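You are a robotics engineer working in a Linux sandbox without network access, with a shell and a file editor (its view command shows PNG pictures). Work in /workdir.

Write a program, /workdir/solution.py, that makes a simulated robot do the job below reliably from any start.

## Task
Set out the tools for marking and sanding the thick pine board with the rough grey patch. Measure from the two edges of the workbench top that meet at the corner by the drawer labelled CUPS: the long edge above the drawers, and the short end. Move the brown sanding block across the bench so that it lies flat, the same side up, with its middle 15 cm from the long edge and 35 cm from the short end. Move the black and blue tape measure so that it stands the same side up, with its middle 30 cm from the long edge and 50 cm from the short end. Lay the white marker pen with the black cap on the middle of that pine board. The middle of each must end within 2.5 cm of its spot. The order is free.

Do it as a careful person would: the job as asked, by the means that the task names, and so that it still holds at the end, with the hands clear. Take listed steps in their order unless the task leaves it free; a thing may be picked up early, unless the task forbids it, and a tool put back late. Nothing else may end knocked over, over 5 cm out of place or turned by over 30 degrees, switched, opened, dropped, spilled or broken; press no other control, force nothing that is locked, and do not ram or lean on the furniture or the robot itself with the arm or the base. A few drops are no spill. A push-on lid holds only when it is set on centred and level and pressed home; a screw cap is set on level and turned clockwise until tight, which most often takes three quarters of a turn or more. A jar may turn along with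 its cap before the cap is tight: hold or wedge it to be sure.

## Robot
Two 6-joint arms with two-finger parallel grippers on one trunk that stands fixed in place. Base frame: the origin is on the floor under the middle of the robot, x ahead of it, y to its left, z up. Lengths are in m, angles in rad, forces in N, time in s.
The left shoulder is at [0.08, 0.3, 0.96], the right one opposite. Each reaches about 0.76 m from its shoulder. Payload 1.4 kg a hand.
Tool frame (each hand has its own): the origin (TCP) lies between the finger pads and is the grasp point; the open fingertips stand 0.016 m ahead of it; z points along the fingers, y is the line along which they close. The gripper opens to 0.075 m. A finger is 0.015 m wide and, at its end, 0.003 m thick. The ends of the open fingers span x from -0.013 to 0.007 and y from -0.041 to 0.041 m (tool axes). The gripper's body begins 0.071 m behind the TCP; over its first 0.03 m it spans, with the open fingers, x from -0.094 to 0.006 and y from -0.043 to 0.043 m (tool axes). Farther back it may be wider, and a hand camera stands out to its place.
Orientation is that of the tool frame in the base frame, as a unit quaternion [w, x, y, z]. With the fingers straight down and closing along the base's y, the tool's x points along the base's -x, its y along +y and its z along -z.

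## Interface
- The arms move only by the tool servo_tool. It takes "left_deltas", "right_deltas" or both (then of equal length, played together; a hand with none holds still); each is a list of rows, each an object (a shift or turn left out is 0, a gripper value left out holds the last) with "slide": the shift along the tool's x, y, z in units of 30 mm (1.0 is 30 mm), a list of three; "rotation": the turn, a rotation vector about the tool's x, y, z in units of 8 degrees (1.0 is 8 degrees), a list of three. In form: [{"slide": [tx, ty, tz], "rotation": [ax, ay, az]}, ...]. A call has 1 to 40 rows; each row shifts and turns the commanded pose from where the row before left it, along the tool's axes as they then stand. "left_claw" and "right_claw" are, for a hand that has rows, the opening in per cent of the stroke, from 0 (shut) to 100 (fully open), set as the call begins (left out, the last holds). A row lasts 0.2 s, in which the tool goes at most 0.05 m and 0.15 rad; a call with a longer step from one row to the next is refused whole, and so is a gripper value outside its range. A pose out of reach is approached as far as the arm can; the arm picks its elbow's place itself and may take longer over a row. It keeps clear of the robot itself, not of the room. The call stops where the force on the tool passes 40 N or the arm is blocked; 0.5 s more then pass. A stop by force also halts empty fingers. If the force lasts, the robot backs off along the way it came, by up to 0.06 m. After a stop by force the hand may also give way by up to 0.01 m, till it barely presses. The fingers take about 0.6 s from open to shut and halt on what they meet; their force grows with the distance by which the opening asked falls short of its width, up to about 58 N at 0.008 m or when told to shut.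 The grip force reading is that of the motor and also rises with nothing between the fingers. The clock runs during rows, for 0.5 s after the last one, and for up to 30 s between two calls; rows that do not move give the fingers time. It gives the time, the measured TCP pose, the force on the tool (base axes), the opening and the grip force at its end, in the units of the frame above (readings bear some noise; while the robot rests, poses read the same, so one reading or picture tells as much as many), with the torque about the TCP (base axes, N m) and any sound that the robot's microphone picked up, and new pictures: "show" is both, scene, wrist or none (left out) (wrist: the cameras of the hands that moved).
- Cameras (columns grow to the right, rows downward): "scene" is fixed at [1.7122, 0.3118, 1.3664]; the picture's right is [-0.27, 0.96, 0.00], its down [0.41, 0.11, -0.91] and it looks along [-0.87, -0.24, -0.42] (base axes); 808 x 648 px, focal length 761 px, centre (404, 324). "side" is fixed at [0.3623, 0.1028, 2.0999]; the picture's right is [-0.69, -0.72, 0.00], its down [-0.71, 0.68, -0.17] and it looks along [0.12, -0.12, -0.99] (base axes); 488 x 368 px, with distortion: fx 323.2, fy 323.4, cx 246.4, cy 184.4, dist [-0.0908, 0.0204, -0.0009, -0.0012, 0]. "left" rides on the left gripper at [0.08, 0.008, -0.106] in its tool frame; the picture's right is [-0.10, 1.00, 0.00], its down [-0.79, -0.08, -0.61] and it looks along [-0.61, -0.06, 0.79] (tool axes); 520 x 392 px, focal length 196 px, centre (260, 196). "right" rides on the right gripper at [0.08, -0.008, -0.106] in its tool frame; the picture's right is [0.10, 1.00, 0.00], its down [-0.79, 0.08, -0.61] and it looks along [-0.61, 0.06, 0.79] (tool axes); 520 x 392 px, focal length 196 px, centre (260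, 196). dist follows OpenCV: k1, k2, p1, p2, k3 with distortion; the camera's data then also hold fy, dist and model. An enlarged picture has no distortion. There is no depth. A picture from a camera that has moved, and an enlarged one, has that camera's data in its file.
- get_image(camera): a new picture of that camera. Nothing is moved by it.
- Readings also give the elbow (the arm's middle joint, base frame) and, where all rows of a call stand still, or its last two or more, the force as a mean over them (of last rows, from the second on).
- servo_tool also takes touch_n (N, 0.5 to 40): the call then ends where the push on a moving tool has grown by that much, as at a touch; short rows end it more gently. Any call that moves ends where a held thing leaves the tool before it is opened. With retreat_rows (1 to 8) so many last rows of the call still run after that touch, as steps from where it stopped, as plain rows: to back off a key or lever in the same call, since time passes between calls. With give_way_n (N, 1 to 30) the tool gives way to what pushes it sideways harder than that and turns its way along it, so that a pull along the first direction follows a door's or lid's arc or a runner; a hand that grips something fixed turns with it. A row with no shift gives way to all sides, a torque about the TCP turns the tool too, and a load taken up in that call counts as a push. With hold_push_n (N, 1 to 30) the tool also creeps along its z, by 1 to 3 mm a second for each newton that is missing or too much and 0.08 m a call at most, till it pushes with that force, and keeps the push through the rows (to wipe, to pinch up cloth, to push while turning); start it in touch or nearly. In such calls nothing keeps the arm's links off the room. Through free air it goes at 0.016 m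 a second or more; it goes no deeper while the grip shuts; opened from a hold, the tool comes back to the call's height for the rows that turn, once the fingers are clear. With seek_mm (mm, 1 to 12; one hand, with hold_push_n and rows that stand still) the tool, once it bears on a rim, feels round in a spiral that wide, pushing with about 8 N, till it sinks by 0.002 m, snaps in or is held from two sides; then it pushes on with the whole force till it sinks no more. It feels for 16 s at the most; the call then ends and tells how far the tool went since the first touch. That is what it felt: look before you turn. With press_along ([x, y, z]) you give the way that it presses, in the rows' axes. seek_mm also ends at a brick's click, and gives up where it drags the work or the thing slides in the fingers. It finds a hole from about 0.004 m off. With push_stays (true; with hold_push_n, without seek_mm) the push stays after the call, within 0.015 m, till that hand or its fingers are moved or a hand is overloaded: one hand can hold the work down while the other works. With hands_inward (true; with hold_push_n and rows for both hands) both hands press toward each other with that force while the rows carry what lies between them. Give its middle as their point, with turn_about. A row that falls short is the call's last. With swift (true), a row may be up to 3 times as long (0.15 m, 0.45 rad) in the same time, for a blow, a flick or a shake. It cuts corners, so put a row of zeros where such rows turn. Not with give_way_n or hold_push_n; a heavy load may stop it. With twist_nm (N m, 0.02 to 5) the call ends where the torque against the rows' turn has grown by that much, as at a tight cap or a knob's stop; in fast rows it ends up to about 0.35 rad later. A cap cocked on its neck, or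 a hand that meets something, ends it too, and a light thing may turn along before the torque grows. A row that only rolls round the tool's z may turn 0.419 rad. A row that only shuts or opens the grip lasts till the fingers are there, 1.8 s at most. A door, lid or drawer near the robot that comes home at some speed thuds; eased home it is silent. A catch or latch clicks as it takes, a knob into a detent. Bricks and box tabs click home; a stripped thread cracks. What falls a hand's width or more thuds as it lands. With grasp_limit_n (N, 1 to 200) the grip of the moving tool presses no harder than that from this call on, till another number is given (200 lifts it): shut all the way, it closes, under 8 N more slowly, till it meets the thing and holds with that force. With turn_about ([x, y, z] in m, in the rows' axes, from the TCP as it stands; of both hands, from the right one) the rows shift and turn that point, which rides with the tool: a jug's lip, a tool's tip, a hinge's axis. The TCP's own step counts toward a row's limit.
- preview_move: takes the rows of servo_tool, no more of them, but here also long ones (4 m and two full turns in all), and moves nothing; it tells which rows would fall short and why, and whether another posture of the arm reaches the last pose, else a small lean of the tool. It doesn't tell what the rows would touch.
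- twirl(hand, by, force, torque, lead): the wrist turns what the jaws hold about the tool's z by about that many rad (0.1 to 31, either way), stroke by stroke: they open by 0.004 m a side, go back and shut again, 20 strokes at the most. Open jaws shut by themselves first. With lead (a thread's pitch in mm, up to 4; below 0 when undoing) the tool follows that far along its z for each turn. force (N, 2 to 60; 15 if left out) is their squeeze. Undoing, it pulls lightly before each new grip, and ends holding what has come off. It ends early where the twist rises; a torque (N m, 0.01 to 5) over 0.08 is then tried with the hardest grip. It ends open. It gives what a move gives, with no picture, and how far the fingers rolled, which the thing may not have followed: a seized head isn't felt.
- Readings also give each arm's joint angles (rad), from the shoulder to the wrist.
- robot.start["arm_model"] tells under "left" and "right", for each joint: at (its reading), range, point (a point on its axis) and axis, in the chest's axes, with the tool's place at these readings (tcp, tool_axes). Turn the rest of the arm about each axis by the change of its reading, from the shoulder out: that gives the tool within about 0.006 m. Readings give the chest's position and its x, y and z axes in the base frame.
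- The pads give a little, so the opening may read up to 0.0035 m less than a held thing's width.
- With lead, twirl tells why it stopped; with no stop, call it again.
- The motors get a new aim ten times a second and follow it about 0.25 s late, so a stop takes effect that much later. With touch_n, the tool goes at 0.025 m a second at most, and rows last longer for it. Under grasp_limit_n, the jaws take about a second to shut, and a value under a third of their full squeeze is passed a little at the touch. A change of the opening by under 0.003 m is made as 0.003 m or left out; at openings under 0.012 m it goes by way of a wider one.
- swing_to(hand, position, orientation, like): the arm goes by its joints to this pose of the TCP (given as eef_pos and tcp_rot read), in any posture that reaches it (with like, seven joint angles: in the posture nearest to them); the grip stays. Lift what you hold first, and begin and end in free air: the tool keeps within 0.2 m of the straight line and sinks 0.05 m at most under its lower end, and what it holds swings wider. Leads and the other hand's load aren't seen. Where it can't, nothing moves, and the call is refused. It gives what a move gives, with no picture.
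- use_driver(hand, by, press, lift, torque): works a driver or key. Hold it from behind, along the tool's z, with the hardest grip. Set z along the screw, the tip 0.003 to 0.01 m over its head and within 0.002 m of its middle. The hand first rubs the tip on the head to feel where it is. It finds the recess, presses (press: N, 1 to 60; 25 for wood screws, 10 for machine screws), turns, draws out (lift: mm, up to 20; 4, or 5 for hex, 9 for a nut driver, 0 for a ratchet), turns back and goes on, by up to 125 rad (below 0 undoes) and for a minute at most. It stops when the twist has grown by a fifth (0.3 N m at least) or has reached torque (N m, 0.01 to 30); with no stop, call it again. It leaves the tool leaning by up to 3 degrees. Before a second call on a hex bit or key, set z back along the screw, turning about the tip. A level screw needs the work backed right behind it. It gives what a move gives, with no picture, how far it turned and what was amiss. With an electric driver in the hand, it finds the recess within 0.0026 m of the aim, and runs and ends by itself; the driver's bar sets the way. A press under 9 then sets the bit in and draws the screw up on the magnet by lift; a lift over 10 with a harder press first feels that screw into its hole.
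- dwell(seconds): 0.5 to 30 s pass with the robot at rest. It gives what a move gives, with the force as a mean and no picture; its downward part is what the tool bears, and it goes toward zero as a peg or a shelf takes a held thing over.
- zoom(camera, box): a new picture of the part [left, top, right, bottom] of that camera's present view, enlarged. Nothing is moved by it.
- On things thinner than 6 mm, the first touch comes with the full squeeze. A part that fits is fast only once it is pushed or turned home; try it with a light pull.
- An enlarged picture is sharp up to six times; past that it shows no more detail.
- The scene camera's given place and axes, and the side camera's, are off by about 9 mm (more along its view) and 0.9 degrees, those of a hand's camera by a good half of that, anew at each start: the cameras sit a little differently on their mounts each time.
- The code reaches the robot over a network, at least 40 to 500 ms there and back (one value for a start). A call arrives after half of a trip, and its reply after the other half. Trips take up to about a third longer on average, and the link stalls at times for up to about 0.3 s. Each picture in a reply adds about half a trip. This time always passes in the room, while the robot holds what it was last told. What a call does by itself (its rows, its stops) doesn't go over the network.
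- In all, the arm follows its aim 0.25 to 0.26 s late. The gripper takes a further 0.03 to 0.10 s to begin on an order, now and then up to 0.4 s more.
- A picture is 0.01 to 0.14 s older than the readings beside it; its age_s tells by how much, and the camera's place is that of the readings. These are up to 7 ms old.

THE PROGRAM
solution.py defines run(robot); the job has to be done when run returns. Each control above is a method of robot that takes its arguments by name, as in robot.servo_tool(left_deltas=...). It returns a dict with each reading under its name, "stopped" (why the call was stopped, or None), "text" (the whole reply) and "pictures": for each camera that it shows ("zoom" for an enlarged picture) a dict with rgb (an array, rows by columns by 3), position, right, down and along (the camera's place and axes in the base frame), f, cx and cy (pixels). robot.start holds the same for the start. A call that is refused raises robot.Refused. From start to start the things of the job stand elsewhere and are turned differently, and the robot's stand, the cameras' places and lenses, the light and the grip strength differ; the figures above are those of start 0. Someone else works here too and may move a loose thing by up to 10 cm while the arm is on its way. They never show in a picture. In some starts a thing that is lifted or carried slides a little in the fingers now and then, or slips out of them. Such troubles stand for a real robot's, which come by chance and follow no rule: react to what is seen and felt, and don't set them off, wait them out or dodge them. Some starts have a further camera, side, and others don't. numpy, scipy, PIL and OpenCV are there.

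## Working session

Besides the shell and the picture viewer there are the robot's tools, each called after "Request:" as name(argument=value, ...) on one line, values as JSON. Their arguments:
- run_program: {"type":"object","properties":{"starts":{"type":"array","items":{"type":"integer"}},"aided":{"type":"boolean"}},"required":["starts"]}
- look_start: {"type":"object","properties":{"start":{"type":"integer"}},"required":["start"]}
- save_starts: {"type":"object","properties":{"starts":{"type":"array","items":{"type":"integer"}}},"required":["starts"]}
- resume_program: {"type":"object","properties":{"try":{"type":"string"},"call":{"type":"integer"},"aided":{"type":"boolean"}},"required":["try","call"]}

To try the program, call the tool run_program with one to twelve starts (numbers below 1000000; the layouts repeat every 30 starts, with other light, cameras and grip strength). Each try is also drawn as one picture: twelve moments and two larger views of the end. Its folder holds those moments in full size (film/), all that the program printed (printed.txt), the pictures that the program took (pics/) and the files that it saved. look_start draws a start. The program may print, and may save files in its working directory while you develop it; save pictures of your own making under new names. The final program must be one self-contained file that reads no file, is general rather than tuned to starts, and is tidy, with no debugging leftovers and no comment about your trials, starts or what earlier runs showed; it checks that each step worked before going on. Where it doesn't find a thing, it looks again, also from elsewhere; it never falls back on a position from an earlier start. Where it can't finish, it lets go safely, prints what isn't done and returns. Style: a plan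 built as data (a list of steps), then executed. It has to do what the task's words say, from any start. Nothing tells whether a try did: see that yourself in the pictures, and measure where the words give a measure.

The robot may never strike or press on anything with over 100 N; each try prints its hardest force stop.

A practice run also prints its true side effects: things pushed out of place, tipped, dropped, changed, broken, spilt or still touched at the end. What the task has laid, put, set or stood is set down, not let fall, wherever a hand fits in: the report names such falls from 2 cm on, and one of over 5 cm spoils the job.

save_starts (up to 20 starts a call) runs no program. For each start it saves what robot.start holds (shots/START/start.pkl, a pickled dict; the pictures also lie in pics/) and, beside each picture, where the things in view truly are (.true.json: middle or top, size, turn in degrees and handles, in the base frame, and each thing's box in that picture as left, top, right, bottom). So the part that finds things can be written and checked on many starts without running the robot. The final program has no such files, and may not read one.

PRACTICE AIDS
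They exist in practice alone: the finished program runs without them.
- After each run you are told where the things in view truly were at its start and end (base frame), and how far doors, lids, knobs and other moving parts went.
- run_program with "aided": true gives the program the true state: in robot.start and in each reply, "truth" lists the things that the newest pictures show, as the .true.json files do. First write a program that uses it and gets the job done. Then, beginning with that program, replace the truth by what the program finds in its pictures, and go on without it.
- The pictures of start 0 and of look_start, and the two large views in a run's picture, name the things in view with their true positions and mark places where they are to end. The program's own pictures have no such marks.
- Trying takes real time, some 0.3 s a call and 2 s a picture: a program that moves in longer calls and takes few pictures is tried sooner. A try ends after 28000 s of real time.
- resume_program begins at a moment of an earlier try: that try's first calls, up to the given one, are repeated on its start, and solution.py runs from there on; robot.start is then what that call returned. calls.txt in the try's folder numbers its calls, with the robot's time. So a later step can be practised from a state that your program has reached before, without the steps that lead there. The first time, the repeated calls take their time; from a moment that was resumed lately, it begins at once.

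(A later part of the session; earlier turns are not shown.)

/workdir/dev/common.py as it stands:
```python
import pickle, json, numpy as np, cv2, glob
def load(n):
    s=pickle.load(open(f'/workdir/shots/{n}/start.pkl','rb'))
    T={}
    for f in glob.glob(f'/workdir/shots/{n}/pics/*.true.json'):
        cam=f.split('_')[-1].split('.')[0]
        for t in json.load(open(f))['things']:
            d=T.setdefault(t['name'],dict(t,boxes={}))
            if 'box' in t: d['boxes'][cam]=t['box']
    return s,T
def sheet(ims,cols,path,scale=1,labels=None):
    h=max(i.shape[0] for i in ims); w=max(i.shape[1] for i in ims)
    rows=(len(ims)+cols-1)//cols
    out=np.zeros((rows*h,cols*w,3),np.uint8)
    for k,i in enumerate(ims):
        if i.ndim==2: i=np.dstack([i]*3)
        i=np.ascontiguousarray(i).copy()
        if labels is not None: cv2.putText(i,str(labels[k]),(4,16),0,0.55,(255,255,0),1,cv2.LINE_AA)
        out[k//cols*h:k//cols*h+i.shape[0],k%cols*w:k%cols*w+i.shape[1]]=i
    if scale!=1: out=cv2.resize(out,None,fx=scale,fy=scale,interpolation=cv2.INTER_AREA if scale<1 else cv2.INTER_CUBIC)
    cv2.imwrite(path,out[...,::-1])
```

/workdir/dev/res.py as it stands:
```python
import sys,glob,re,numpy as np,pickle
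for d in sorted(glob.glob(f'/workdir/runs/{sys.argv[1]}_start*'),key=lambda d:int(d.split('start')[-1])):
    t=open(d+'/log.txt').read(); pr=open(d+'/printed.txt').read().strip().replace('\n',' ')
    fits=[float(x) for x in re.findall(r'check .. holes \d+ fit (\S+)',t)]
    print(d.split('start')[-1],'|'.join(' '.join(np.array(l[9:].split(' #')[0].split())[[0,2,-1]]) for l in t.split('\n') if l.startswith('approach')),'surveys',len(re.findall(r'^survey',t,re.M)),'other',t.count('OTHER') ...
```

Request:
run_program(starts=[211,214,215,219,220,221,225,226,230,232,235,238])

```text
start 211: the program ran to its end; ended at 328 s after 147 calls; force stops 0; side effects: none; picture: runs/012_start211/film.png
truly, at the start (base frame, m): marker pen middle [0.385, -0.197, 0.909], turned 0.0 degrees; pine board middle [0.618, -0.251, 0.909], turned -32.0 degrees; tape measure middle [0.462, 0.133, 0.933], turned -90.0 degrees; workbench top [0.9, -0.47, 0.9], turned -90.0 degrees; sanding block middle [0.661, 0.17, 0.915], turned 0.0 degrees; workbench end top [0.8, 0.35, 0.9], turned -90.0 degrees; kitchen scale middle [0.48, 0.44, 0.909], turned -90.0 degrees; cups drawer middle [0.514, 0.234, 0.746], slid to 0.0 (shut 0.0, open 0.33); tools drawer middle [0.514, -0.556, 0.746], slid to 0.0 (shut 0.0, open 0.33); dial middle [0.68, 0.49, 0.948], turned to 0.0 degrees (shut 0.0, open 355.0); kitchen timer middle [0.68, 0.49, 0.917], turned -75.0 degrees
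truly, at the end (base frame, m): marker pen middle [0.619, -0.251, 0.928], turned 0.0 degrees; pine board middle [0.618, -0.25, 0.909], turned -32.0 degrees; tape measure middle [0.613, 0.061, 0.933], turned -134.0 degrees; workbench top [0.9, -0.47, 0.9], turned -90.0 degrees; sanding block middle [0.471, 0.206, 0.915], turned 0.0 degrees; workbench end top [0.8, 0.35, 0.9], turned -90.0 degrees; kitchen scale tare button middle [0.394, 0.385, 0.919], slid to -0.0 (shut 0.0, open 0.002); kitchen scale middle [0.48, 0.44, 0.909], turned -90.0 degrees; tools drawer middle [0.514, -0.556, 0.746], slid to 0.0 (shut 0.0, open 0.33); dial middle [0.68, 0.49, 0.948], turned to 0.0 degrees (shut 0.0, open 355.0); kitchen timer middle [0.68, 0.49, 0.917], turned -75.0 degrees
truly, parts that move: cups drawer slides from 0 (shut) to 330 (open) mm: 0 at the start, 0 to 0 on the way, 0 at the end; tools drawer slides from 0 (shut) to 330 (open) mm: 0 at the start, 0 to 0 on the way, 0 at the end; dial turns from 0 (shut) to 355 (open) degrees: 0 at the start, 0 to 0 on the way, 0 at the end; kitchen scale tare button slides from 0 (shut) to 2 (open) mm: -0 at the start, -0 to -0 on the way, -0 at the end; tape drawer slides from 0 (shut) to 330 (open) mm: 0 at the start, 0 to 0 on the way, 0 at the end
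Looking again: the sanding block is no longer where it was.

start 214: the program ran to its end; ended at 626 s after 284 calls; force stops 0; side effects: none; picture: runs/012_start214/film.png
truly, at the start (base frame, m): marker pen middle [0.502, -0.139, 0.909], turned 0.0 degrees; pine board middle [0.665, -0.284, 0.909], turned -165.0 degrees; tape measure middle [0.452, 0.03, 0.933], turned -90.0 degrees; workbench top [0.9, -0.52, 0.9], turned -90.0 degrees; sanding block middle [0.664, 0.213, 0.915], turned 0.0 degrees; workbench end top [0.8, 0.3, 0.9], turned -90.0 degrees; kitchen scale tare button middle [0.394, 0.335, 0.919], slid to -0.0 (shut 0.0, open 0.002); kitchen scale middle [0.48, 0.39, 0.909], turned -90.0 degrees; cups drawer middle [0.514, 0.184, 0.746], slid to 0.0 (shut 0.0, open 0.33); dial middle [0.68, 0.44, 0.948], turned to 0.0 degrees (shut 0.0, open 355.0); kitchen timer middle [0.68, 0.44, 0.917], turned -75.0 degrees; tools drawer middle [0.514, -0.606, 0.746], slid to 0.0 (shut 0.0, open 0.33)
truly, at the end (base frame, m): marker pen middle [0.667, -0.287, 0.928], turned 0.0 degrees; pine board middle [0.665, -0.284, 0.909], turned -165.0 degrees; tape measure middle [0.614, 0.01, 0.933], turned -150.0 degrees; workbench top [0.9, -0.52, 0.9], turned -90.0 degrees; sanding block middle [0.461, 0.156, 0.915], turned -1.0 degrees; workbench end top [0.8, 0.3, 0.9], turned -90.0 degrees; kitchen scale tare button middle [0.394, 0.335, 0.919], slid to -0.0 (shut 0.0, open 0.002); kitchen scale middle [0.48, 0.39, 0.909], turned -90.0 degrees; dial middle [0.68, 0.44, 0.948], turned to 0.0 degrees (shut 0.0, open 355.0); tools drawer middle [0.514, -0.606, 0.746], slid to 0.0 (shut 0.0, open 0.33); kitchen timer middle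 [0.68, 0.44, 0.917], turned -75.0 degrees
truly, parts that move: kitchen scale tare button slides from 0 (shut) to 2 (open) mm: -0 at the start, -0 to -0 on the way, -0 at the end; cups drawer slides from 0 (shut) to 330 (open) mm: 0 at the start, 0 to 0 on the way, 0 at the end; dial turns from 0 (shut) to 355 (open) degrees: 0 at the start, 0 to 0 on the way, 0 at the end; tools drawer slides from 0 (shut) to 330 (open) mm: 0 at the start, 0 to 0 on the way, 0 at the end; tape drawer slides from 0 (shut) to 330 (open) mm: 0 at the start, 0 to 0 on the way, 0 at the end
Looking again: the tape measure is no longer where it was.
Looking again: the sanding block is no longer where it was.
Looking again: the sanding block is no longer where it was.
Looking again: the sanding block is no longer where it was.
Looking again: the sanding block is no longer where it was.
Looking again: the sanding block is no longer where it was.
Looking again: the sanding block is no longer where it was.

start 215: the program ran to its end; ended at 300 s after 137 calls; force stops 0; side effects: none; picture: runs/012_start215/film.png
truly, at the start (base frame, m): marker pen middle [0.414, -0.123, 0.909], turned 0.0 degrees; pine board middle [0.687, -0.147, 0.909], turned 63.0 degrees; tape measure middle [0.531, 0.146, 0.933], turned -90.0 degrees; workbench top [0.95, -0.42, 0.9], turned -90.0 degrees; sanding block middle [0.797, 0.33, 0.915], turned 0.0 degrees; workbench end top [0.85, 0.4, 0.9], turned -90.0 degrees; kitchen scale tare button middle [0.444, 0.435, 0.919], slid to -0.0 (shut 0.0, open 0.002); cups drawer middle [0.564, 0.284, 0.746], slid to 0.0 (shut 0.0, open 0.33); kitchen scale middle [0.53, 0.49, 0.909], turned -90.0 degrees; tape drawer middle [0.564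, -0.111, 0.746], slid to 0.0 (shut 0.0, open 0.33); tools drawer middle [0.564, -0.506, 0.746], slid to 0.0 (shut 0.0, open 0.33)
truly, at the end (base frame, m): marker pen middle [0.688, -0.149, 0.928], turned 0.0 degrees; pine board middle [0.687, -0.147, 0.909], turned 63.0 degrees; tape measure middle [0.665, 0.109, 0.933], turned -46.0 degrees; workbench top [0.95, -0.42, 0.9], turned -90.0 degrees; sanding block middle [0.52, 0.259, 0.915], turned 0.0 degrees; workbench end top [0.85, 0.4, 0.9], turned -90.0 degrees; kitchen scale tare button middle [0.444, 0.435, 0.919], slid to -0.0 (shut 0.0, open 0.002); kitchen scale middle [0.53, 0.49, 0.909], turned -90.0 degrees; tools drawer middle [0.564, -0.506, 0.746], slid to 0.0 (shut 0.0, open 0.33)
truly, parts that move: kitchen scale tare button slides from 0 (shut) to 2 (open) mm: -0 at the start, -0 to -0 on the way, -0 at the end; cups drawer slides from 0 (shut) to 330 (open) mm: 0 at the start, 0 to 0 on the way, 0 at the end; tape drawer slides from 0 (shut) to 330 (open) mm: 0 at the start, 0 to 0 on the way, 0 at the end; tools drawer slides from 0 (shut) to 330 (open) mm: 0 at the start, 0 to 0 on the way, 0 at the end; dial turns from 0 (shut) to 355 (open) degrees: 0 at the start, 0 to 0 on the way, 0 at the end

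start 219: the program ran to its end; ended at 251 s after 135 calls; force stops 0; side effects: none; picture: runs/012_start219/film.png
truly, at the start (base frame, m): marker pen middle [0.465, -0.169, 0.909], turned 0.0 degrees; pine board middle [0.72, -0.316, 0.909], turned -74.0 degrees; tape measure middle [0.499, -0.043, 0.933], turned -90.0 degrees; workbench top [0.95, -0.62, 0.9], turned -90.0 degrees; sanding block middle [0.762, 0.007, 0.915], turned 0.0 degrees; workbench end top [0.85, 0.2, 0.9], turned -90.0 degrees; kitchen scale tare button middle [0.444, 0.235, 0.919], slid to -0.0 (shut 0.0, open 0.002); kitchen scale middle [0.53, 0.29, 0.909], turned -90.0 degrees; tape drawer middle [0.564, -0.311, 0.746], slid to 0.0 (shut 0.0, open 0.33); cups drawer middle [0.564, 0.084, 0.746], slid to 0.0 (shut 0.0, open 0.33); kitchen timer middle [0.73, 0.34, 0.917], turned -75.0 degrees; dial middle [0.73, 0.34, 0.948], turned to 0.0 degrees (shut 0.0, open 355.0)
truly, at the end (base frame, m): marker pen middle [0.717, -0.312, 0.928], turned -1.0 degrees; pine board middle [0.72, -0.316, 0.909], turned -74.0 degrees; tape measure middle [0.664, -0.089, 0.933], turned -135.0 degrees; workbench top [0.95, -0.62, 0.9], turned -90.0 degrees; sanding block middle [0.514, 0.057, 0.915], turned 1.0 degrees; workbench end top [0.85, 0.2, 0.9], turned -90.0 degrees; kitchen scale tare button middle [0.444, 0.235, 0.919], slid to -0.0 (shut 0.0, open 0.002); kitchen scale middle [0.53, 0.29, 0.909], turned -90.0 degrees
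truly, parts that move: kitchen scale tare button slides from 0 (shut) to 2 (open) mm: -0 at the start, -0 to -0 on the way, -0 at the end; tape drawer slides from 0 (shut) to 330 (open) mm: 0 at the start, 0 to 0 on the way, 0 at the end; cups drawer slides from 0 (shut) to 330 (open) mm: 0 at the start, 0 to 0 on the way, 0 at the end; dial turns from 0 (shut) to 355 (open) degrees: 0 at the start, 0 to 0 on the way, 0 at the end

start 220: the program ran to its end; ended at 210 s after 117 calls; force stops 0; side effects: none; picture: runs/012_start220/film.png
truly, at the start (base frame, m): marker pen middle [0.537, -0.202, 0.909], turned 0.0 degrees; pine board middle [0.712, -0.105, 0.909], turned -76.0 degrees; tape measure middle [0.553, 0.025, 0.933], turned -90.0 degrees; workbench top [0.95, -0.47, 0.9], turned -90.0 degrees; sanding block middle [0.618, 0.192, 0.915], turned 0.0 degrees; workbench end top [0.85, 0.35, 0.9], turned -90.0 degrees; kitchen scale tare button middle [0.444, 0.385, 0.919], slid to -0.0 (shut 0.0, open 0.002); kitchen scale middle [0.53, 0.44, 0.909], turned -90.0 degrees; cups drawer middle [0.564, 0.234, 0.746], slid to 0.0 (shut 0.0, open 0.33); tape drawer middle [0.564, -0.161, 0.746], slid to 0.0 (shut 0.0, open 0.33); tools drawer middle [0.564, -0.556, 0.746], slid to 0.0 (shut 0.0, open 0.33)
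truly, at the end (base frame, m): marker pen middle [0.712, -0.107, 0.928], turned 15.0 degrees; pine board middle [0.712, -0.105, 0.909], turned -76.0 degrees; tape measure middle [0.664, 0.056, 0.933], turned -30.0 degrees; workbench top [0.95, -0.47, 0.9], turned -90.0 degrees; sanding block middle [0.511, 0.209, 0.915], turned 0.0 degrees; workbench end top [0.85, 0.35, 0.9], turned -90.0 degrees; kitchen scale tare button middle [0.444, 0.385, 0.919], slid to -0.0 (shut 0.0, open 0.002); kitchen scale middle [0.53, 0.44, 0.909], turned -90.0 degrees; tools drawer middle [0.564, -0.556, 0.746], slid to 0.0 (shut 0.0, open 0.33)
truly, parts that move: kitchen scale tare button slides from 0 (shut) to 2 (open) mm: -0 at the start, -0 to -0 on the way, -0 at the end; cups drawer slides from 0 (shut) to 330 (open) mm: 0 at the start, 0 to 0 on the way, 0 at the end; tape drawer slides from 0 (shut) to 330 (open) mm: 0 at the start, 0 to 0 on the way, 0 at the end; tools drawer slides from 0 (shut) to 330 (open) mm: 0 at the start, 0 to 0 on the way, 0 at the end; dial turns from 0 (shut) to 355 (open) degrees: 0 at the start, 0 to 0 on the way, 0 at the end

start 221: the program ran to its end; ended at 336 s after 167 calls; force stops 0; side effects: none; picture: runs/012_start221/film.png
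truly, at the start (base frame, m): marker pen middle [0.479, 0.043, 0.909], turned 0.0 degrees; pine board middle [0.694, -0.105, 0.909], turned 82.0 degrees; tape measure middle [0.596, 0.086, 0.933], turned -90.0 degrees; workbench top [0.95, -0.47, 0.9], turned -90.0 degrees; sanding block middle [0.748, 0.313, 0.915], turned 0.0 degrees; workbench end top [0.85, 0.35, 0.9], turned -90.0 degrees; kitchen scale tare button middle [0.444, 0.385, 0.919], slid to -0.0 (shut 0.0, open 0.002); kitchen scale middle [0.53, 0.44, 0.909], turned -90.0 degrees; cups drawer middle [0.564, 0.234, 0.746], slid to 0.0 (shut 0.0, open 0.33); tape drawer middle [0.564, -0.161, 0.746], slid to 0.0 (shut 0.0, open 0.33); tools drawer middle [0.564, -0.556, 0.746], slid to 0.0 (shut 0.0, open 0.33)
truly, at the end (base frame, m): marker pen middle [0.697, -0.104, 0.928], turned 15.0 degrees; pine board middle [0.694, -0.105, 0.909], turned 82.0 degrees; tape measure middle [0.665, 0.053, 0.933], turned -16.0 degrees; workbench top [0.95, -0.47, 0.9], turned -90.0 degrees; sanding block middle [0.514, 0.203, 0.915], turned -1.0 degrees; workbench end top [0.85, 0.35, 0.9], turned -90.0 degrees; kitchen scale tare button middle [0.444, 0.385, 0.919], slid to -0.0 (shut 0.0, open 0.002); kitchen scale middle [0.53, 0.44, 0.909], turned -90.0 degrees; tools drawer middle [0.564, -0.556, 0.746], slid to 0.0 (shut 0.0, open 0.33)
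truly, parts that move: kitchen scale tare button slides from 0 (shut) to 2 (open) mm: -0 at the start, -0 to -0 on the way, -0 at the end; cups drawer slides from 0 (shut) to 330 (open) mm: 0 at the start, 0 to 0 on the way, 0 at the end; tape drawer slides from 0 (shut) to 330 (open) mm: 0 at the start, 0 to 0 on the way, 0 at the end; tools drawer slides from 0 (shut) to 330 (open) mm: 0 at the start, 0 to 0 on the way, 0 at the end; dial turns from 0 (shut) to 355 (open) degrees: 0 at the start, 0 to 0 on the way, 0 at the end

start 225: the program ran to its end; ended at 284 s after 133 calls; force stops 0; side effects: none; picture: runs/012_start225/film.png
truly, at the start (base frame, m): marker pen middle [0.497, -0.098, 0.909], turned 0.0 degrees; pine board middle [0.696, -0.184, 0.909], turned 81.0 degrees; tape measure middle [0.497, 0.05, 0.933], turned -90.0 degrees; workbench top [0.95, -0.52, 0.9], turned -90.0 degrees; sanding block middle [0.771, 0.138, 0.915], turned 0.0 degrees; workbench end top [0.85, 0.3, 0.9], turned -90.0 degrees; kitchen scale tare button middle [0.444, 0.335, 0.919], slid to -0.0 (shut 0.0, open 0.002); kitchen scale middle [0.53, 0.39, 0.909], turned -90.0 degrees; tape drawer middle [0.564, -0.211, 0.746], slid to 0.0 (shut 0.0, open 0.33); cups drawer middle [0.564, 0.184, 0.746], slid to 0.0 (shut 0.0, open 0.33); tools drawer middle [0.564, -0.606, 0.746], slid to 0.0 (shut 0.0, open 0.33); kitchen timer middle [0.73, 0.44, 0.917], turned -75.0 degrees
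truly, at the end (base frame, m): marker pen middle [0.698, -0.185, 0.928], turned 0.0 degrees; pine board middle [0.696, -0.184, 0.909], turned 81.0 degrees; tape measure middle [0.667, 0.011, 0.933], turned -152.0 degrees; workbench top [0.95, -0.52, 0.9], turned -90.0 degrees; sanding block middle [0.517, 0.155, 0.915], turned 1.0 degrees; workbench end top [0.85, 0.3, 0.9], turned -90.0 degrees; kitchen scale tare button middle [0.444, 0.335, 0.919], slid to -0.0 (shut 0.0, open 0.002); kitchen scale middle [0.53, 0.39, 0.909], turned -90.0 degrees
truly, parts that move: kitchen scale tare button slides from 0 (shut) to 2 (open) mm: -0 at the start, -0 to -0 on the way, -0 at the end; tape drawer slides from 0 (shut) to 330 (open) mm: 0 at the start, 0 to 0 on the way, 0 at the end; cups drawer slides from 0 (shut) to 330 (open) mm: 0 at the start, 0 to 0 on the way, 0 at the end; tools drawer slides from 0 (shut) to 330 (open) mm: 0 at the start, 0 to 0 on the way, 0 at the end; dial turns from 0 (shut) to 355 (open) degrees: 0 at the start, 0 to 0 on the way, 0 at the end

start 226: the program ran to its end; ended at 401 s after 179 calls; force stops 0; side effects: none; picture: runs/012_start226/film.png
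truly, at the start (base frame, m): marker pen middle [0.378, -0.144, 0.909], turned 0.0 degrees; pine board middle [0.715, -0.248, 0.909], turned 107.0 degrees; tape measure middle [0.455, -0.058, 0.933], turned -90.0 degrees; workbench top [0.9, -0.57, 0.9], turned -90.0 degrees; sanding block middle [0.73, 0.104, 0.915], turned 0.0 degrees; workbench end top [0.8, 0.25, 0.9], turned -90.0 degrees; kitchen scale tare button middle [0.394, 0.285, 0.919], slid to -0.0 (shut 0.0, open 0.002); kitchen scale middle [0.48, 0.34, 0.909], turned -90.0 degrees; cups drawer middle [0.514, 0.134, 0.746], slid to 0.0 (shut 0.0, open 0.33); dial middle [0.68, 0.39, 0.948], turned to 0.0 degrees (shut 0.0, open 355.0); kitchen timer middle [0.68, 0.39, 0.917], turned -75.0 degrees; tools drawer middle [0.514, -0.656, 0.746], slid to 0.0 (shut 0.0, open 0.33); tape drawer middle [0.514, -0.261, 0.746], slid to 0.0 (shut 0.0, open 0.33)
truly, at the end (base frame, m): marker pen middle [0.723, -0.245, 0.927], turned 0.0 degrees; pine board middle [0.72, -0.244, 0.909], turned 108.0 degrees; tape measure middle [0.618, -0.04, 0.933], turned -120.0 degrees; workbench top [0.9, -0.57, 0.9], turned -90.0 degrees; sanding block middle [0.462, 0.105, 0.915], turned 1.0 degrees; workbench end top [0.8, 0.25, 0.9], turned -90.0 degrees; kitchen scale tare button middle [0.394, 0.285, 0.919], slid to -0.0 (shut 0.0, open 0.002); kitchen scale middle [0.48, 0.34, 0.909], turned -90.0 degrees; dial middle [0.68, 0.39, 0.948], turned to 0.0 degrees (shut 0.0, open 355.0); kitchen timer middle [0.68, 0.39, 0.917], turned -75.0 degrees
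truly, parts that move: kitchen scale tare button slides from 0 (shut) to 2 (open) mm: -0 at the start, -0 to -0 on the way, -0 at the end; cups drawer slides from 0 (shut) to 330 (open) mm: 0 at the start, 0 to 0 on the way, 0 at the end; dial turns from 0 (shut) to 355 (open) degrees: 0 at the start, 0 to 0 on the way, 0 at the end; tools drawer slides from 0 (shut) to 330 (open) mm: 0 at the start, 0 to 0 on the way, 0 at the end; tape drawer slides from 0 (shut) to 330 (open) mm: 0 at the start, 0 to 0 on the way, 0 at the end
Looking again: the left hand was held up.

start 230: the program ran to its end; ended at 634 s after 279 calls; force stops 0; side effects: none; picture: runs/012_start230/film.png
truly, at the start (base frame, m): marker pen middle [0.361, -0.096, 0.909], turned 0.0 degrees; pine board middle [0.561, -0.186, 0.909], turned -103.0 degrees; tape measure middle [0.582, -0.014, 0.933], turned -90.0 degrees; workbench top [0.9, -0.47, 0.9], turned -90.0 degrees; sanding block middle [0.648, 0.268, 0.915], turned 0.0 degrees; workbench end top [0.8, 0.35, 0.9], turned -90.0 degrees; kitchen scale tare button middle [0.394, 0.385, 0.919], slid to -0.0 (shut 0.0, open 0.002); kitchen scale middle [0.48, 0.44, 0.909], turned -90.0 degrees; cups drawer middle [0.514, 0.234, 0.746], slid to 0.0 (shut 0.0, open 0.33); tools drawer middle [0.514, -0.556, 0.746], slid to 0.0 (shut 0.0, open 0.33); dial middle [0.68, 0.49, 0.948], turned to 0.0 degrees (shut 0.0, open 355.0); kitchen timer middle [0.68, 0.49, 0.917], turned -75.0 degrees
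truly, at the end (base frame, m): marker pen middle [0.473, -0.231, 0.928], turned 0.0 degrees; pine board middle [0.476, -0.231, 0.909], turned -106.0 degrees; tape measure middle [0.62, 0.053, 0.933], turned -61.0 degrees; workbench top [0.9, -0.47, 0.9], turned -90.0 degrees; sanding block middle [0.462, 0.205, 0.915], turned 1.0 degrees; workbench end top [0.8, 0.35, 0.9], turned -90.0 degrees; kitchen scale tare button middle [0.394, 0.385, 0.919], slid to -0.0 (shut 0.0, open 0.002); kitchen scale middle [0.48, 0.44, 0.909], turned -90.0 degrees; tools drawer middle [0.514, -0.556, 0.746], slid to 0.0 (shut 0.0, open 0.33); dial middle [0.68, 0.49, 0.948], turned to 0.0 degrees (shut 0.0, open 355.0); kitchen timer middle [0.68, 0.49, 0.917], turned -75.0 degrees
truly, parts that move: kitchen scale tare button slides from 0 (shut) to 2 (open) mm: -0 at the start, -0 to -0 on the way, -0 at the end; cups drawer slides from 0 (shut) to 330 (open) mm: 0 at the start, 0 to 0 on the way, 0 at the end; tools drawer slides from 0 (shut) to 330 (open) mm: 0 at the start, 0 to 0 on the way, 0 at the end; dial turns from 0 (shut) to 355 (open) degrees: 0 at the start, 0 to 0 on the way, 0 at the end; tape drawer slides from 0 (shut) to 330 (open) mm: 0 at the start, 0 to 0 on the way, 0 at the end
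Looking again: the marker pen is no longer where it was.
Looking again: the marker pen is no longer where it was.
Looking again: the marker pen is no longer where it was.
Looking again: the marker pen is not where it was put.

start 232: the program ran to its end; ended at 371 s after 186 calls; force stops 0; side effects: none; picture: runs/012_start232/film.png
truly, at the start (base frame, m): marker pen middle [0.414, -0.118, 0.909], turned 0.0 degrees; pine board middle [0.634, -0.156, 0.909], turned -125.0 degrees; tape measure middle [0.609, 0.152, 0.933], turned -90.0 degrees; workbench top [0.95, -0.42, 0.9], turned -90.0 degrees; sanding block middle [0.522, 0.354, 0.915], turned 0.0 degrees; workbench end top [0.85, 0.4, 0.9], turned -90.0 degrees; kitchen scale tare button middle [0.444, 0.435, 0.919], slid to -0.0 (shut 0.0, open 0.002); cups drawer middle [0.564, 0.284, 0.746], slid to 0.0 (shut 0.0, open 0.33); kitchen scale middle [0.53, 0.49, 0.909], turned -90.0 degrees; tape drawer middle [0.564, -0.111, 0.746], slid to 0.0 (shut 0.0, open 0.33); tools drawer middle [0.564, -0.506, 0.746], slid to 0.0 (shut 0.0, open 0.33)
truly, at the end (base frame, m): marker pen middle [0.636, -0.156, 0.928], turned 0.0 degrees; pine board middle [0.634, -0.156, 0.909], turned -125.0 degrees; tape measure middle [0.667, 0.105, 0.933], turned -29.0 degrees; workbench top [0.95, -0.42, 0.9], turned -90.0 degrees; sanding block middle [0.518, 0.258, 0.915], turned 1.0 degrees; workbench end top [0.85, 0.4, 0.9], turned -90.0 degrees; kitchen scale tare button middle [0.444, 0.435, 0.919], slid to -0.0 (shut 0.0, open 0.002); kitchen scale middle [0.53, 0.49, 0.909], turned -90.0 degrees; tools drawer middle [0.564, -0.506, 0.746], slid to 0.0 (shut 0.0, open 0.33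)
truly, parts that move: kitchen scale tare button slides from 0 (shut) to 2 (open) mm: -0 at the start, -0 to -0 on the way, -0 at the end; cups drawer slides from 0 (shut) to 330 (open) mm: 0 at the start, 0 to 0 on the way, 0 at the end; tape drawer slides from 0 (shut) to 330 (open) mm: 0 at the start, 0 to 0 on the way, 0 at the end; tools drawer slides from 0 (shut) to 330 (open) mm: 0 at the start, 0 to 0 on the way, 0 at the end; dial turns from 0 (shut) to 355 (open) degrees: 0 at the start, 0 to 0 on the way, 0 at the end

start 235: the program ran to its end; ended at 302 s after 139 calls; force stops 0; side effects: none; picture: runs/012_start235/film.png
truly, at the start (base frame, m): marker pen middle [0.417, 0.015, 0.909], turned 0.0 degrees; pine board middle [0.429, -0.142, 0.909], turned -136.0 degrees; tape measure middle [0.442, 0.195, 0.933], turned -90.0 degrees; workbench top [0.9, -0.42, 0.9], turned -90.0 degrees; sanding block middle [0.557, 0.214, 0.915], turned 0.0 degrees; workbench end top [0.8, 0.4, 0.9], turned -90.0 degrees; kitchen scale tare button middle [0.394, 0.435, 0.919], slid to -0.0 (shut 0.0, open 0.002); kitchen scale middle [0.48, 0.49, 0.909], turned -90.0 degrees; cups drawer middle [0.514, 0.284, 0.746], slid to 0.0 (shut 0.0, open 0.33); tools drawer middle [0.514, -0.506, 0.746], slid to 0.0 (shut 0.0, open 0.33)
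truly, at the end (base frame, m): marker pen middle [0.432, -0.143, 0.928], turned 0.0 degrees; pine board middle [0.429, -0.143, 0.909], turned -136.0 degrees; tape measure middle [0.614, 0.103, 0.933], turned -46.0 degrees; workbench top [0.9, -0.42, 0.9], turned -90.0 degrees; sanding block middle [0.455, 0.258, 0.915], turned 1.0 degrees; workbench end top [0.8, 0.4, 0.9], turned -90.0 degrees; kitchen scale tare button middle [0.394, 0.435, 0.919], slid to -0.0 (shut 0.0, open 0.002); kitchen scale middle [0.48, 0.49, 0.909], turned -90.0 degrees; tools drawer middle [0.514, -0.506, 0.746], slid to 0.0 (shut 0.0, open 0.33); dial middle [0.68, 0.54, 0.948], turned to 0.0 degrees (shut 0.0, open 355.0); kitchen timer middle [0.68, 0.54, 0.917], turned -75.0 degrees
truly, parts that move: kitchen scale tare button slides from 0 (shut) to 2 (open) mm: -0 at the start, -0 to -0 on the way, -0 at the end; cups drawer slides from 0 (shut) to 330 (open) mm: 0 at the start, 0 to 0 on the way, 0 at the end; tools drawer slides from 0 (shut) to 330 (open) mm: 0 at the start, 0 to 0 on the way, 0 at the end; tape drawer slides from 0 (shut) to 330 (open) mm: 0 at the start, 0 to 0 on the way, 0 at the end; dial turns from 0 (shut) to 355 (open) degrees: 0 at the start, 0 to 0 on the way, 0 at the end
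Looking again: the marker pen is no longer where it was.

start 238: the program ran to its end; ended at 298 s after 132 calls; force stops 0; side effects: none; picture: runs/012_start238/film.png
truly, at the start (base frame, m): marker pen middle [0.473, -0.173, 0.909], turned 0.0 degrees; pine board middle [0.736, -0.022, 0.909], turned 107.0 degrees; tape measure middle [0.558, 0.152, 0.933], turned -90.0 degrees; workbench top [1.0, -0.37, 0.9], turned -90.0 degrees; sanding block middle [0.833, 0.297, 0.915], turned 0.0 degrees; workbench end top [0.9, 0.45, 0.9], turned -90.0 degrees; kitchen scale tare button middle [0.494, 0.485, 0.919], slid to -0.0 (shut 0.0, open 0.002); cups drawer middle [0.614, 0.334, 0.746], slid to 0.0 (shut 0.0, open 0.33); kitchen scale middle [0.58, 0.54, 0.909], turned -90.0 degrees; tools drawer middle [0.614, -0.456, 0.746], slid to 0.0 (shut 0.0, open 0.33); tape drawer middle [0.614, -0.061, 0.746], slid to 0.0 (shut 0.0, open 0.33)
truly, at the end (base frame, m): marker pen middle [0.741, -0.023, 0.928], turned 14.0 degrees; pine board middle [0.736, -0.022, 0.909], turned 107.0 degrees; tape measure middle [0.716, 0.154, 0.933], turned -15.0 degrees; workbench top [1.0, -0.37, 0.9], turned -90.0 degrees; sanding block middle [0.569, 0.307, 0.915], turned 0.0 degrees; workbench end top [0.9, 0.45, 0.9], turned -90.0 degrees; kitchen scale tare button middle [0.494, 0.485, 0.919], slid to -0.0 (shut 0.0, open 0.002); kitchen scale middle [0.58, 0.54, 0.909], turned -90.0 degrees
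truly, parts that move: kitchen scale tare button slides from 0 (shut) to 2 (open) mm: -0 at the start, -0 to -0 on the way, -0 at the end; cups drawer slides from 0 (shut) to 330 (open) mm: 0 at the start, 0 to 0 on the way, 0 at the end; tools drawer slides from 0 (shut) to 330 (open) mm: 0 at the start, 0 to 0 on the way, 0 at the end; tape drawer slides from 0 (shut) to 330 (open) mm: 0 at the start, 0 to 0 on the way, 0 at the end; dial turns from 0 (shut) to 355 (open) degrees: 0 at the start, 0 to 0 on the way, 0 at the end
```

```bash
cd /workdir/dev; python res.py 012; echo; grep -v "^     #" ../runs/012_start214/log.txt | grep -v cand | cut -c1-170 | head -90
```

```text
211 ta L54 h16R|sa L48 h16L|ma L36 h35R|sa~ L52 h0L|sa L42 h16L surveys 3 other 0 !! 0 fit [0.0, 0.5] the sanding block is no longer where it was.
214 ta L54 h16L|ta L48 h16R|sa L48 h16L|sa L42 h16L|sa L51 h16L|sa L54 h16L|sa L45 h16L|sa L39 h16L|sa L48 h16L|ma L45 h35R surveys 9 other 0 !! 0 fit [0.43, 0.47] the tape measure is no longer where it was. the sanding block is no longer where it was. the sanding block is no longer where it was. the sanding block is no longer where it was. the sanding block is no longer where it was. the sanding block is no longer where it was. the sanding block is no longer 
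215 ta L57 h16L|sa~ L60 h0L|sa L45 h16L|ma L48 h35R surveys 2 other 0 !! 0 fit [0.56, 0.78] 
219 ma L48 h35R|ta L54 h16R|sa~ L68 h0L|sa L48 h16L surveys 2 other 0 !! 0 fit [0.57, 0.75] 
220 ta L54 h16L|sa L36 h16L|ma L48 h35R surveys 2 other 0 !! 0 fit [0.68, 0.84] 
221 ta L54 h16L|sa L51 h16L|ma L48 h35R|ta L57 h16L surveys 3 other 0 !! 0 fit [0.54, 0.7] 
225 ma L48 h35R|ta L57 h16R|sa~ L60 h0L|sa L45 h16L surveys 2 other 0 !! 0 fit [0.69, 0.76] 
226 sa~ L56 h0L|ta L54 h16R|sa L54 h16L|ma L48 h35R|ma L54 h35R surveys 4 other 0 !! 0 fit [0.56, 0.89] the left hand was held up.
230 ta L57 h16L|sa L39 h16L|ma L27 h35R|ma L33 h35R|ma L42 h35R|ma L48 h35R|ma L39 h35R|ma L15 h35R surveys 7 other 0 !! 0 fit [0.12, 0.55] the marker pen is no longer where it was. the marker pen is no longer where it was. the marker pen is no longer where it was. the marker pen is not where it was put.
232 ta L51 h16L|ma L45 h35R|ta L54 h16L|sa~ L40 h0L|sa L18 h16L surveys 4 other 0 !! 0 fit [0.8, 0.87] 
235 ta L42 h16L|sa L24 h16L|ma L24 h35R|ma L33 h35R surveys 3 other 0 !! 0 fit [0.25, 0.78] the marker pen is no longer where it was.
238 ta L54 h16L|ma L51 h35R|sa~ L68 h0L|sa L48 h16L surveys 2 other 0 !! 0 fit [0.63, 0.83] 

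survey  #1 
   found True pi[ 355. -790.   -0.   15.] ta[ 142. -477.   -0.   90.] sa[ 354. -293.    0.    0.] ma[ 191. -644.   -0.   -2.]
approach ta c0.7 L54 o0 z36 y-90>-45 h16L #20
   check ta holes 0 fit 0.65 [26.5 -5.  -0.8]
let_go
     grip 75.0 0N z 87.4
survey  #25 
   found True pi[ 355. -790.   -0.   15.] ta[ 142. -476.   -0.   88.] sa[ 354. -293.    0.    0.] ma[ 191. -643.   -0.   -0.]
approach ta c0.9 L48 o8 z37 y88>30 h16R #43
   check ta holes 5 fit 0.92 [0.5 0.  1.6]
   check ta holes 2 fit 0.92 [ 0.5 -1.  -1.6]
take  #49
     grip 31.9 35N z 34.4
carry  #51
set_down  #58
     grip 75.0 0N z 35.3
leave  #63
   check ta holes 4 fit 0.93 [4.5 1.5 2.4]
approach sa c0.2 L48 o0 z21 y0>0 h16L #65
   check sa holes 0 fit 0.48 [-26.5  -0.5   1. ]
let_go
     grip 75.0 0N z 78.4
survey  #71 
   found True pi[ 355. -789.   -0.   15.] ta[ 304. -496.   -0.   32.] sa[ 356. -294.    0.    2.] ma[ 192. -643.   -0.   -1.]
approach sa c0.8 L42 o24 z22 y2>0 h16L #89
   check sa holes 0 fit 0.59 [-26.    0.5   0. ]
let_go
     grip 75.0 0N z 88.8
survey  #95 
   found True pi[ 355. -789.   -0.   14.] ta[ 304. -496.   -0.   33.] sa[ 355. -292.    0.    2.] ma[ 192. -643.   -0.   -1.]
approach sa c1.6 L51 o24 z27 y2>0 h16L #113
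   check sa holes 0 fit 0.47 [-26.5   1.    0.5]
let_go
     grip 75.0 0N z 87.2
survey  #120 
   found True pi[ 356. -789.   -0.   15.] ta[ 304. -496.   -0.   34.] sa[ 356. -293.    0.    0.] ma[ 191. -643.   -0.   -2.]
approach sa c1.9 L54 o0 z31 y0>0 h16L #138
   check sa holes 0 fit 0.43 [-26.5  -1.5  -0.5]
let_go
     grip 75.0 0N z 85.6
survey  #144 
   found True pi[ 355. -790.   -0.   15.] ta[ 304. -496.   -0.   35.] sa[ 355. -292.    0.    1.] ma[ 191. -643.   -0.   -0.]
approach sa c2.0 L45 o12 z22 y1>0 h16L #162
   check sa holes 0 fit 0.55 [-26.5  -2.5   0. ]
let_go
     grip 75.0 0N z 79.8
survey  #168 
   found True pi[ 355. -789.   -0.   14.] ta[ 304. -496.   -0.   33.] sa[ 355. -293.    0.    0.] ma[ 191. -644.   -0.   -1.]
approach sa c2.1 L39 o36 z22 y0>0 h16L #186
   check sa holes 0 fit 0.64 [-24.  -2.   0.]
let_go
     grip 75.0 0N z 87.7
survey  #192 
   found True pi[ 355. -790.   -0.   15.] ta[ 304. -497.   -0.   30.] sa[ 355. -293.    0.    1.] ma[ 191. -643.   -0.   -2.]
approach sa c2.7 L48 o36 z21 y1>0 h16L #210
   check sa holes 3 fit 0.88 [-3.5 -0.   0. ]
   check sa holes 0 fit 0.54 [-8.   1.5  0. ]
take  #218
     grip 61.2 34N z 22.1
carry  #220
set_down  #227
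     grip 75.0 0N z 21.5
leave  #233
   check sa holes 5 fit 0.84 [ 2.   0.5 -1. ]
approach ma c0.2 L45 o0 z16 y-2>0 h35R #235
   check ma holes 4 fit 0.93 [-0.5 -1.   1.3]
   check ma holes 2 fit 0.88 [-0.   0.5  0.4]
take  #244
     grip 15.6 33N z 14.0
carry  #251
set_down  #257
     grip 74.8 0N z 34.0
leave  #263
   check ma holes 4 fit 0.95 [ 0.  -1.5  0. ]
survey  #266 
   found True pi[ 355. -790.   -0.   15.] ta[ 305. -497.   -0.   30.] sa[ 151. -349.    0.   -1.] ma[ 355. -791.   19.    0.]
cpu 42.649169316
```

```bash
cd /workdir/dev; cat lib.py | head -60; grep cand ../runs/012_start214/log.txt | grep pi | cut -c1-100; grep cand ../runs/012_start230/log.txt | grep pi | cut -c1-100
```

```text
import glob,time,sys,pickle,os
for f in sorted(glob.glob('/workdir/dev/src/*.py')): exec(compile(open(f).read(),f,'exec'))
from common import sheet
np.set_printoptions(precision=1,suppress=True,linewidth=200)
KINDS={k.name:k for k in (*MOVED,BOARD)}
def events(d):
    L=pickle.load(open(d+'/log.pkl','rb')); last={h:L[0][2] for h in HANDS}; T={}; ev=[]; cur=[]
    for i,(n,kw,r,tag) in enumerate(L):
        for t in r.get('truth') or []: T[t['name']]=t
        if n in('servo_tool','dwell'): last={h:r for h in HANDS}
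        if n=='get_image' and kw['camera'] in HANDS:
            h=kw['camera']; p=r['pictures'][h]; s=Shot(h,p['rgb'],p['f'],np.array([p['cx'],p['cy']])-0.5,read_joints(last[h],h),last[h][h+'_opening'])
            if tag[0]=='survey': cur.append(s)
            else: ev.append([tag[0],KINDS[tag[1]],s,dict(T),i])
        if n=='get_image' and kw['camera']=='scene' and cur: ev.append(['survey',None,cur,dict(T),i]); cur=[]
    return L[0][2],ev
def build(d):
    start,ev=events(d); cal=Calibration(start); out=[]; fingers=set()
    for tag,k,s,T,i in ev:
        if tag=='survey':
            for h in HANDS:
                if h not in fingers and cal.register_fingers([x for x in s if x.camera==h]): fingers.add(h)
            w=[s[j] for j in (range(8) if d.split('/')[-1]>'010' else (2,3,0,1,6,7,4,5)) if not cal.register(s[j])]; n=len([x for x in w if not cal.register(x)])
            e=T['workbench end']['top']; c=np.array([e[0]-0.49,e[1]+0.21]); o=-cal.state[:2]; o=np.r_[o+wrap(c+[0.086,-0.143]-o,HOLE_PITCH),0.9]
        else: n=cal.register(s)
        things={}
        for name,kk in KINDS.items():
            p=np.array(T[name]['centre'])-o; things[kk.name]=np.array([p[0],p[1],round(p[2]-kk.size[2]/2,3) if p[2]-kk.size[2]/2>0.004 else 0,np.radians(T[name]['yaw'])])
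        out.append(dict(run=d.split('/')[-1],i=i,tag=tag,kind=k and k.name,shots=[vars(x) for x in (s if tag=='survey' else [s])],things=things,corner=c-o[:2],n=n,base=cal.base('left')))
    os.makedirs('/workdir/dev/ds',exist_ok=True); pickle.dump(out,open('/workdir/dev/ds/'+d.split('/')[-1]+'.pkl','wb'))
def data(pat='*',tags=None):
    for f in sorted(glob.glob(f'/workdir/dev/ds/{pat}.pkl')):
        for e in pickle.load(open(f,'rb')):
            if tags is None or e['tag'] in tags:
                e['shots']=[Shot(**x) for x in e['shots']]; e['things']={KINDS[k]:v+[0.0005,0.0024,0,0] for k,v in e['things'].items()}; e['corner']=e['corner']+[0.0005,0.0024]; e['kind']=KINDS.get(e['kind']); yield e
def draw(im,s,k,pose,col=(0,255,0),scale=1):
    c=box_corners((-k.size[0]/2,-k.size[1]/2,0),(k.size[0]/2,k.size[1]/2,k.size[2])); px=(s.pixels(posed(pose,c))+0.5)*scale-0.5
    for a,b in itertools.combinations(range(8),2):
        if bin(a^b).count('1')==1: cv2.line(im,tuple(np.clip(px[a]*16,-1e5,1e5).astype(int).tolist()),tuple(np.clip(px[b]*16,-1e5,1e5).astype(int).tolist()),col,1,cv2.LINE_AA,4)
if __name__=='__main__':
    for d in sys.argv[1:]: build(d)
   cand pi fit 0.73 [11, 10, 11, 11, 12, 6, 10, 16]
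   cand pi fit 0.27 [11, 10, 11, 11, 12, 6, 10, 16]
   cand pi fit 0.74 [13, 11, 11, 12, 12, 6, 11, 16]
   cand pi fit 0.73 [13, 10, 10, 12, 12, 6, 11, 18]
   cand pi fit 0.74 [13, 11, 11, 12, 12, 6, 11, 17]
   cand pi fit 0.74 [12, 11, 11, 12, 12, 6, 11, 18]
   cand pi fit 0.73 [13, 10, 10, 12, 12, 5, 11, 17]
   cand pi fit 0.73 [13, 11, 11, 11, 12, 6, 11, 17]
   cand pi fit 0.74 [12, 10, 11, 12, 12, 5, 11, 17]
   cand pi fit 0.58 [13, 11, 10, 12, 13, 7, 11, 19]
   cand pi fit 0.78 [13, 11, 12, 11, 11, 4, 12, 16]
   cand pi fit 0.70 [15, 12, 12, 13, 11, 5, 12, 17]
   cand pi fit 0.71 [15, 12, 13, 13, 11, 7, 12, 17]
   cand pi fit 0.70 [14, 12, 13, 13, 10, 6, 12, 19]
   cand pi fit 0.70 [16, 12, 12, 13, 11, 6, 11, 16]
   cand pi fit 0.66 [15, 12, 12, 13, 11, 5, 11, 18]
   cand pi fit 0.63 [16, 12, 12, 13, 11, 6, 11, 16]
```

```bash
cd /workdir/dev; grep -v "^     #" ../runs/012_start230/log.txt | grep -v cand | cut -c1-170 | sed -n 18,80p; echo ======; grep -v cand ../runs/012_start226/log.txt | cut -c1-170 | awk '/approach ma/{f=1} f' | head -50
```

```text
carry  #61
set_down  #67
     grip 74.9 0N z 23.6
leave  #72
   check sa holes 5 fit 0.85 [4. 0. 1.]
approach ma c0.1 L27 o0 z17 y0>0 h35R #74
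   check ma holes 5 fit 0.93 [-5.  -0.5  0. ]
   check ma holes 2 fit 0.87 [-6.5  0.  -0.4]
take  #80
     grip 15.6 32N z 16.8
carry  #85
set_down  #91
     grip 74.9 0N z 35.0
leave  #96
   check ma holes 7 fit 0.68 [17.5 -3.   0. ]
survey  #98 
   found True pi[ 167. -783.   -0.   74.] ta[ 312. -502.   -0.  120.] sa[ 152. -351.    0.    1.] ma[ 263. -748.   -0.    4.]
approach ma c1.2 L33 o0 z17 y-6>0 h35R #117
   check ma holes 7 fit 0.72 [24.   1.5 -1.3]
let_go
     grip 74.9 0N z 88.9
survey  #122 
   found True pi[ 166. -784.   -0.   74.] ta[ 312. -504.   -0.  120.] sa[ 153. -350.    0.    1.] ma[ 266. -750.   -0.    5.]
approach ma c1.6 L42 o0 z16 y-5>0 h35R #141
   check ma holes 6 fit 0.55 [24.5  2.5 -1.3]
let_go
     grip 74.9 0N z 82.2
survey  #146 
   found True pi[ 165. -784.   -0.   74.] ta[ 311. -504.   -0.  121.] sa[ 151. -351.    0.    1.] ma[ 262. -750.   -0.    5.]
approach ma c4.0 L48 o0 z15 y-5>0 h35R #165
   check ma holes 4 fit 0.12 [ 5.  -4.5  3. ]
let_go
     grip 74.9 0N z 75.4
survey  #170 
   found True pi[ 165. -784.   -0.   75.] ta[ 311. -504.   -0.  120.] sa[ 151. -351.    0.    1.] ma[ 264. -749.   -0.    6.]
approach ma c3.8 L39 o0 z16 y-4>0 h35R #189
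   check ma holes 6 fit 0.59 [21.   1.  -3.4]
   check ma holes 3 fit 0.72 [20.  -6.   2.1]
take  #196
     grip 17.1 33N z 15.8
carry  #202
set_down  #209
     grip 74.9 0N z 36.0
leave  #215
   check ma holes 5 fit 0.90 [-26.    9.    0.8]
survey  #218 
   found True pi[ 165. -784.   -0.   75.] ta[ 311. -503.   -0.  121.] sa[ 151. -351.    0.   -1.] ma[ 140. -773.   19.    0.]
approach ma c0.0 L15 o0 z17 y0>0 h35R #237
   check ma holes 9 fit 0.90 [-1. -2.  0.]
   check ma holes 6 fit 0.81 [-2.  -0.5 -0.4]
take  #243
     grip 16.0 34N z 35.0
carry  #248
set_down  #254
     grip 74.9 0N z 36.0
leave  #259
   check ma holes 10 fit 0.88 [-2.  -2.5 -0.4]
survey  #261 
   found True pi[ 166. -786.   -0.   75.] ta[ 312. -503.   -0.  120.] sa[ 151. -350.    0.    0.] ma[ 163. -784.   19.   -2.]
cpu 34.16643697
======
approach ma c1.2 L48 o36 z15 y-0>0 h35R #91
   check ma holes 0 fit 0.96 [-10.5  -1.5   0.4]
     #98 err [ 0.4 -0.8  3.6] [ 0.3 -0.1 -0.2] z 47.3 trail [ 0.8  1.4 -4.1] F [-0.3  0.9  2.5] open 75.0
   check ma holes 0 fit 0.93 [-3.  -1.5 -0.4]
take  #100
     #100 err [1.1 0.4 1. ] [ 0.3 -0.4 -0. ] z 24.2 trail [-0.3  1.  -5.1] F [-0.3 -0.2  2.5] open 75.0
     #101 err [1.2 0.5 1.6] [ 0.4 -0.5 -0.1] z 14.7 trail [-1.6  0.5 -6.7] F [0.1 0.6 2. ] open 75.0
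     #102 err [1.8 1.  5.2] [ 0.5 -0.8 -0.1] z 14.4 trail [ -2.1   0.1 -10.4] F [-2.1  0.6  6.3] open 75.0
     #103 err [2.1 0.3 0.4] [ 0.5 -0.8 -0.2] z 14.8 trail [-2.4  0.7 -5.5] F [-1.6 -0.5  1.4] open 75.0
     grip 15.8 32N z 14.8
carry  #105
     #105 err [ -4.4  -1.8 -10.3] [-0.4  0.7 -0. ] z 39.5 trail [2.4 1.7 4.8] F [-1.3 -0.3 -2.2] open 15.8
     #106 err [0.4 1.4 2.3] [-0.   0.3 -0. ] z 52.1 trail [2.  0.4 2.4] F [ 0.2 -0.6 -2.5] open 15.8
     #107 err [-3.4 -1.3 -3.9] [-0.1  1.  -0.1] z 45.9 trail [5.4 1.8 3.3] F [-2.9 -1.4 -0.4] open 15.8
     #108 err [ 0.2  0.6 -0.7] [ 0.1  0.7 -0.2] z 49.1 trail [5.2 1.2 4. ] F [-4.3 -0.5 -0.4] open 15.8
     #109 err [2.8 0.2 5. ] [ 0.2 -0.2 -0.3] z 54.8 trail [ 2.5  1.  -1.1] F [-5.5 -0.5 -0.6] open 15.8
     #110 err [ 0.7  0.4 -1.7] [ 0.2  0.2 -0.2] z 48.0 trail [ 1.8  0.6 -2.3] F [-9.  -2.  -1.8] open 15.8
set_down  #111
     #111 err [0.2 0.3 1.5] [ 0.2  0.4 -0.2] z 43.3 trail [ 1.7  0.4 -3.8] F [2.  0.7 1.9] open 15.8
     #112 err [4.5 0.7 1. ] [ 0.4 -0.8 -0.2] z 32.7 trail [-2.8 -0.3 -4.7] F [-2.8 -0.2  1.4] open 15.8
     #113 err [6.6 0.9 6.6] [ 0.4 -1.6 -0.2] z 34.4 trail [ -4.9  -0.5 -10.4] F [7.2 0.7 4.1] open 15.8
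     #114 err [ 2.   0.5 -0.4] [ 0.4 -1.6 -0.2] z 34.0 trail [-7.2 -1.  -5.1] F [7.3 1.  2.4] open 15.8
     grip 74.7 0N z 33.2
leave  #116
     #116 err [ 3.3 -2.9 -5.1] [0.1 0.3 0.1] z 84.4 trail [-3.4  2.8  5.1] F [ 5.1 -0.3  1.5] open 74.7
   check ma holes 2 fit 0.93 [ -6.  -10.   -7.2]
     #118 err [-3.2  0.9 -0.4] [-0.   0.3  0.1] z 124.6 trail [-0.2  1.9  5.5] F [-4.8 -1.2 -2.8] open 74.7
survey  #119 
   found True pi[ 411. -699.   -0.  107.] ta[ 309. -495.   -0.   59.] sa[ 152. -351.    0.    0.] ma[ 402. -713.   19.   -7.]
approach ma c0.7 L54 o12 z14 y-7>0 h35R #138
   check ma holes 2 fit 0.92 [-4.  -0.  -0.8]
     #140 err [-1.4  1.2  0. ] [0.  0.4 0.5] z 58.3 trail [ 4.6  0.5 -0.8] F [-6.9 -0.3 -1.3] open 74.7
   check ma holes 0 fit 0.94 [-4. -3.  0.]
take  #142
     #142 err [ 3.3 -0.   2.1] [ 0.3 -0.2 -0.3] z 43.4 trail [ 1.3  0.5 -3. ] F [-8.2 -0.8 -0.5] open 74.7
     #143 err [3.6 1.3 1.6] [ 0.4 -0.6 -0.1] z 32.8 trail [-2.3 -0.7 -4.5] F [6.  1.1 1.2] open 74.7
     #144 err [5.7 0.1 5.3] [ 0.4 -1.3 -0.2] z 32.6 trail [-4.3  0.5 -8.2] F [4.9 0.3 1.6] open 74.7
     #145 err [5.7 0.1 0.5] [ 0.4 -1.3 -0.2] z 33.1 trail [-4.4  0.4 -3.4] F [-1.5 -0.9 -0.9] open 74.7
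     grip 15.8 31N z 32.4
carry  #147
     #147 err [ -5.3   1.8 -12.5] [ 0.2  1.  -0. ] z 35.9 trail [ 1.5 -2.1  9.7] F [-4.1  0.1 -2. ] open 15.8
     #148 err [ 0.3 -1.1 15.4] [ 0.3 -0.5 -0.1] z 63.8 trail [ 1.4 -0.9 -5.6] F [-8.1 -0.4 -0.9] open 15.8
     #149 err [-0.9 -1.7 -4.9] [ 0.5  0.2 -0.4] z 43.5 trail [ 2.2  0.8 -3.7] F [0.7 0.4 1.5] open 15.8
     #150 err [-0.2 -1.4 -2.5] [ 0.4  0.4 -0.5] z 45.9 trail [ 2.4  2.2 -1.2] F [-7.5 -0.7 -0.4] open 15.8
     #151 err [ 1.4 -1.1  3.3] [ 0.2 -0.1 -0.4] z 51.8 trail [ 1.1  3.3 -4.5] F [-8.5 -0.9 -1.9] open 15.8
     #152 err [ 0.2 -0.1 -5. ] [ 0.5  0.3 -0.5] z 43.4 trail [ 0.9  3.4 -2.5] F [-9.2 -0.7 -1.6] open 15.8
set_down  #153
     #153 err [ 0.4 -0.1  0.9] [ 0.5  0.4 -0.5] z 41.3 trail [ 0.6  3.5 -3.3] F [1.3 0.4 0.8] open 15.8
     #154 err [3.7 0.5 3.1] [ 0.4 -0.7 -0.5] z 33.5 trail [-3.1  3.  -6.4] F [5.9 0.4 2.7] open 15.8
     #155 err [4.7 0.6 6.8] [ 0.5 -1.2 -0.5] z 33.2 trail [ -4.1   2.9 -10. ] F [6.9 0.6 4. ] open 15.8
```

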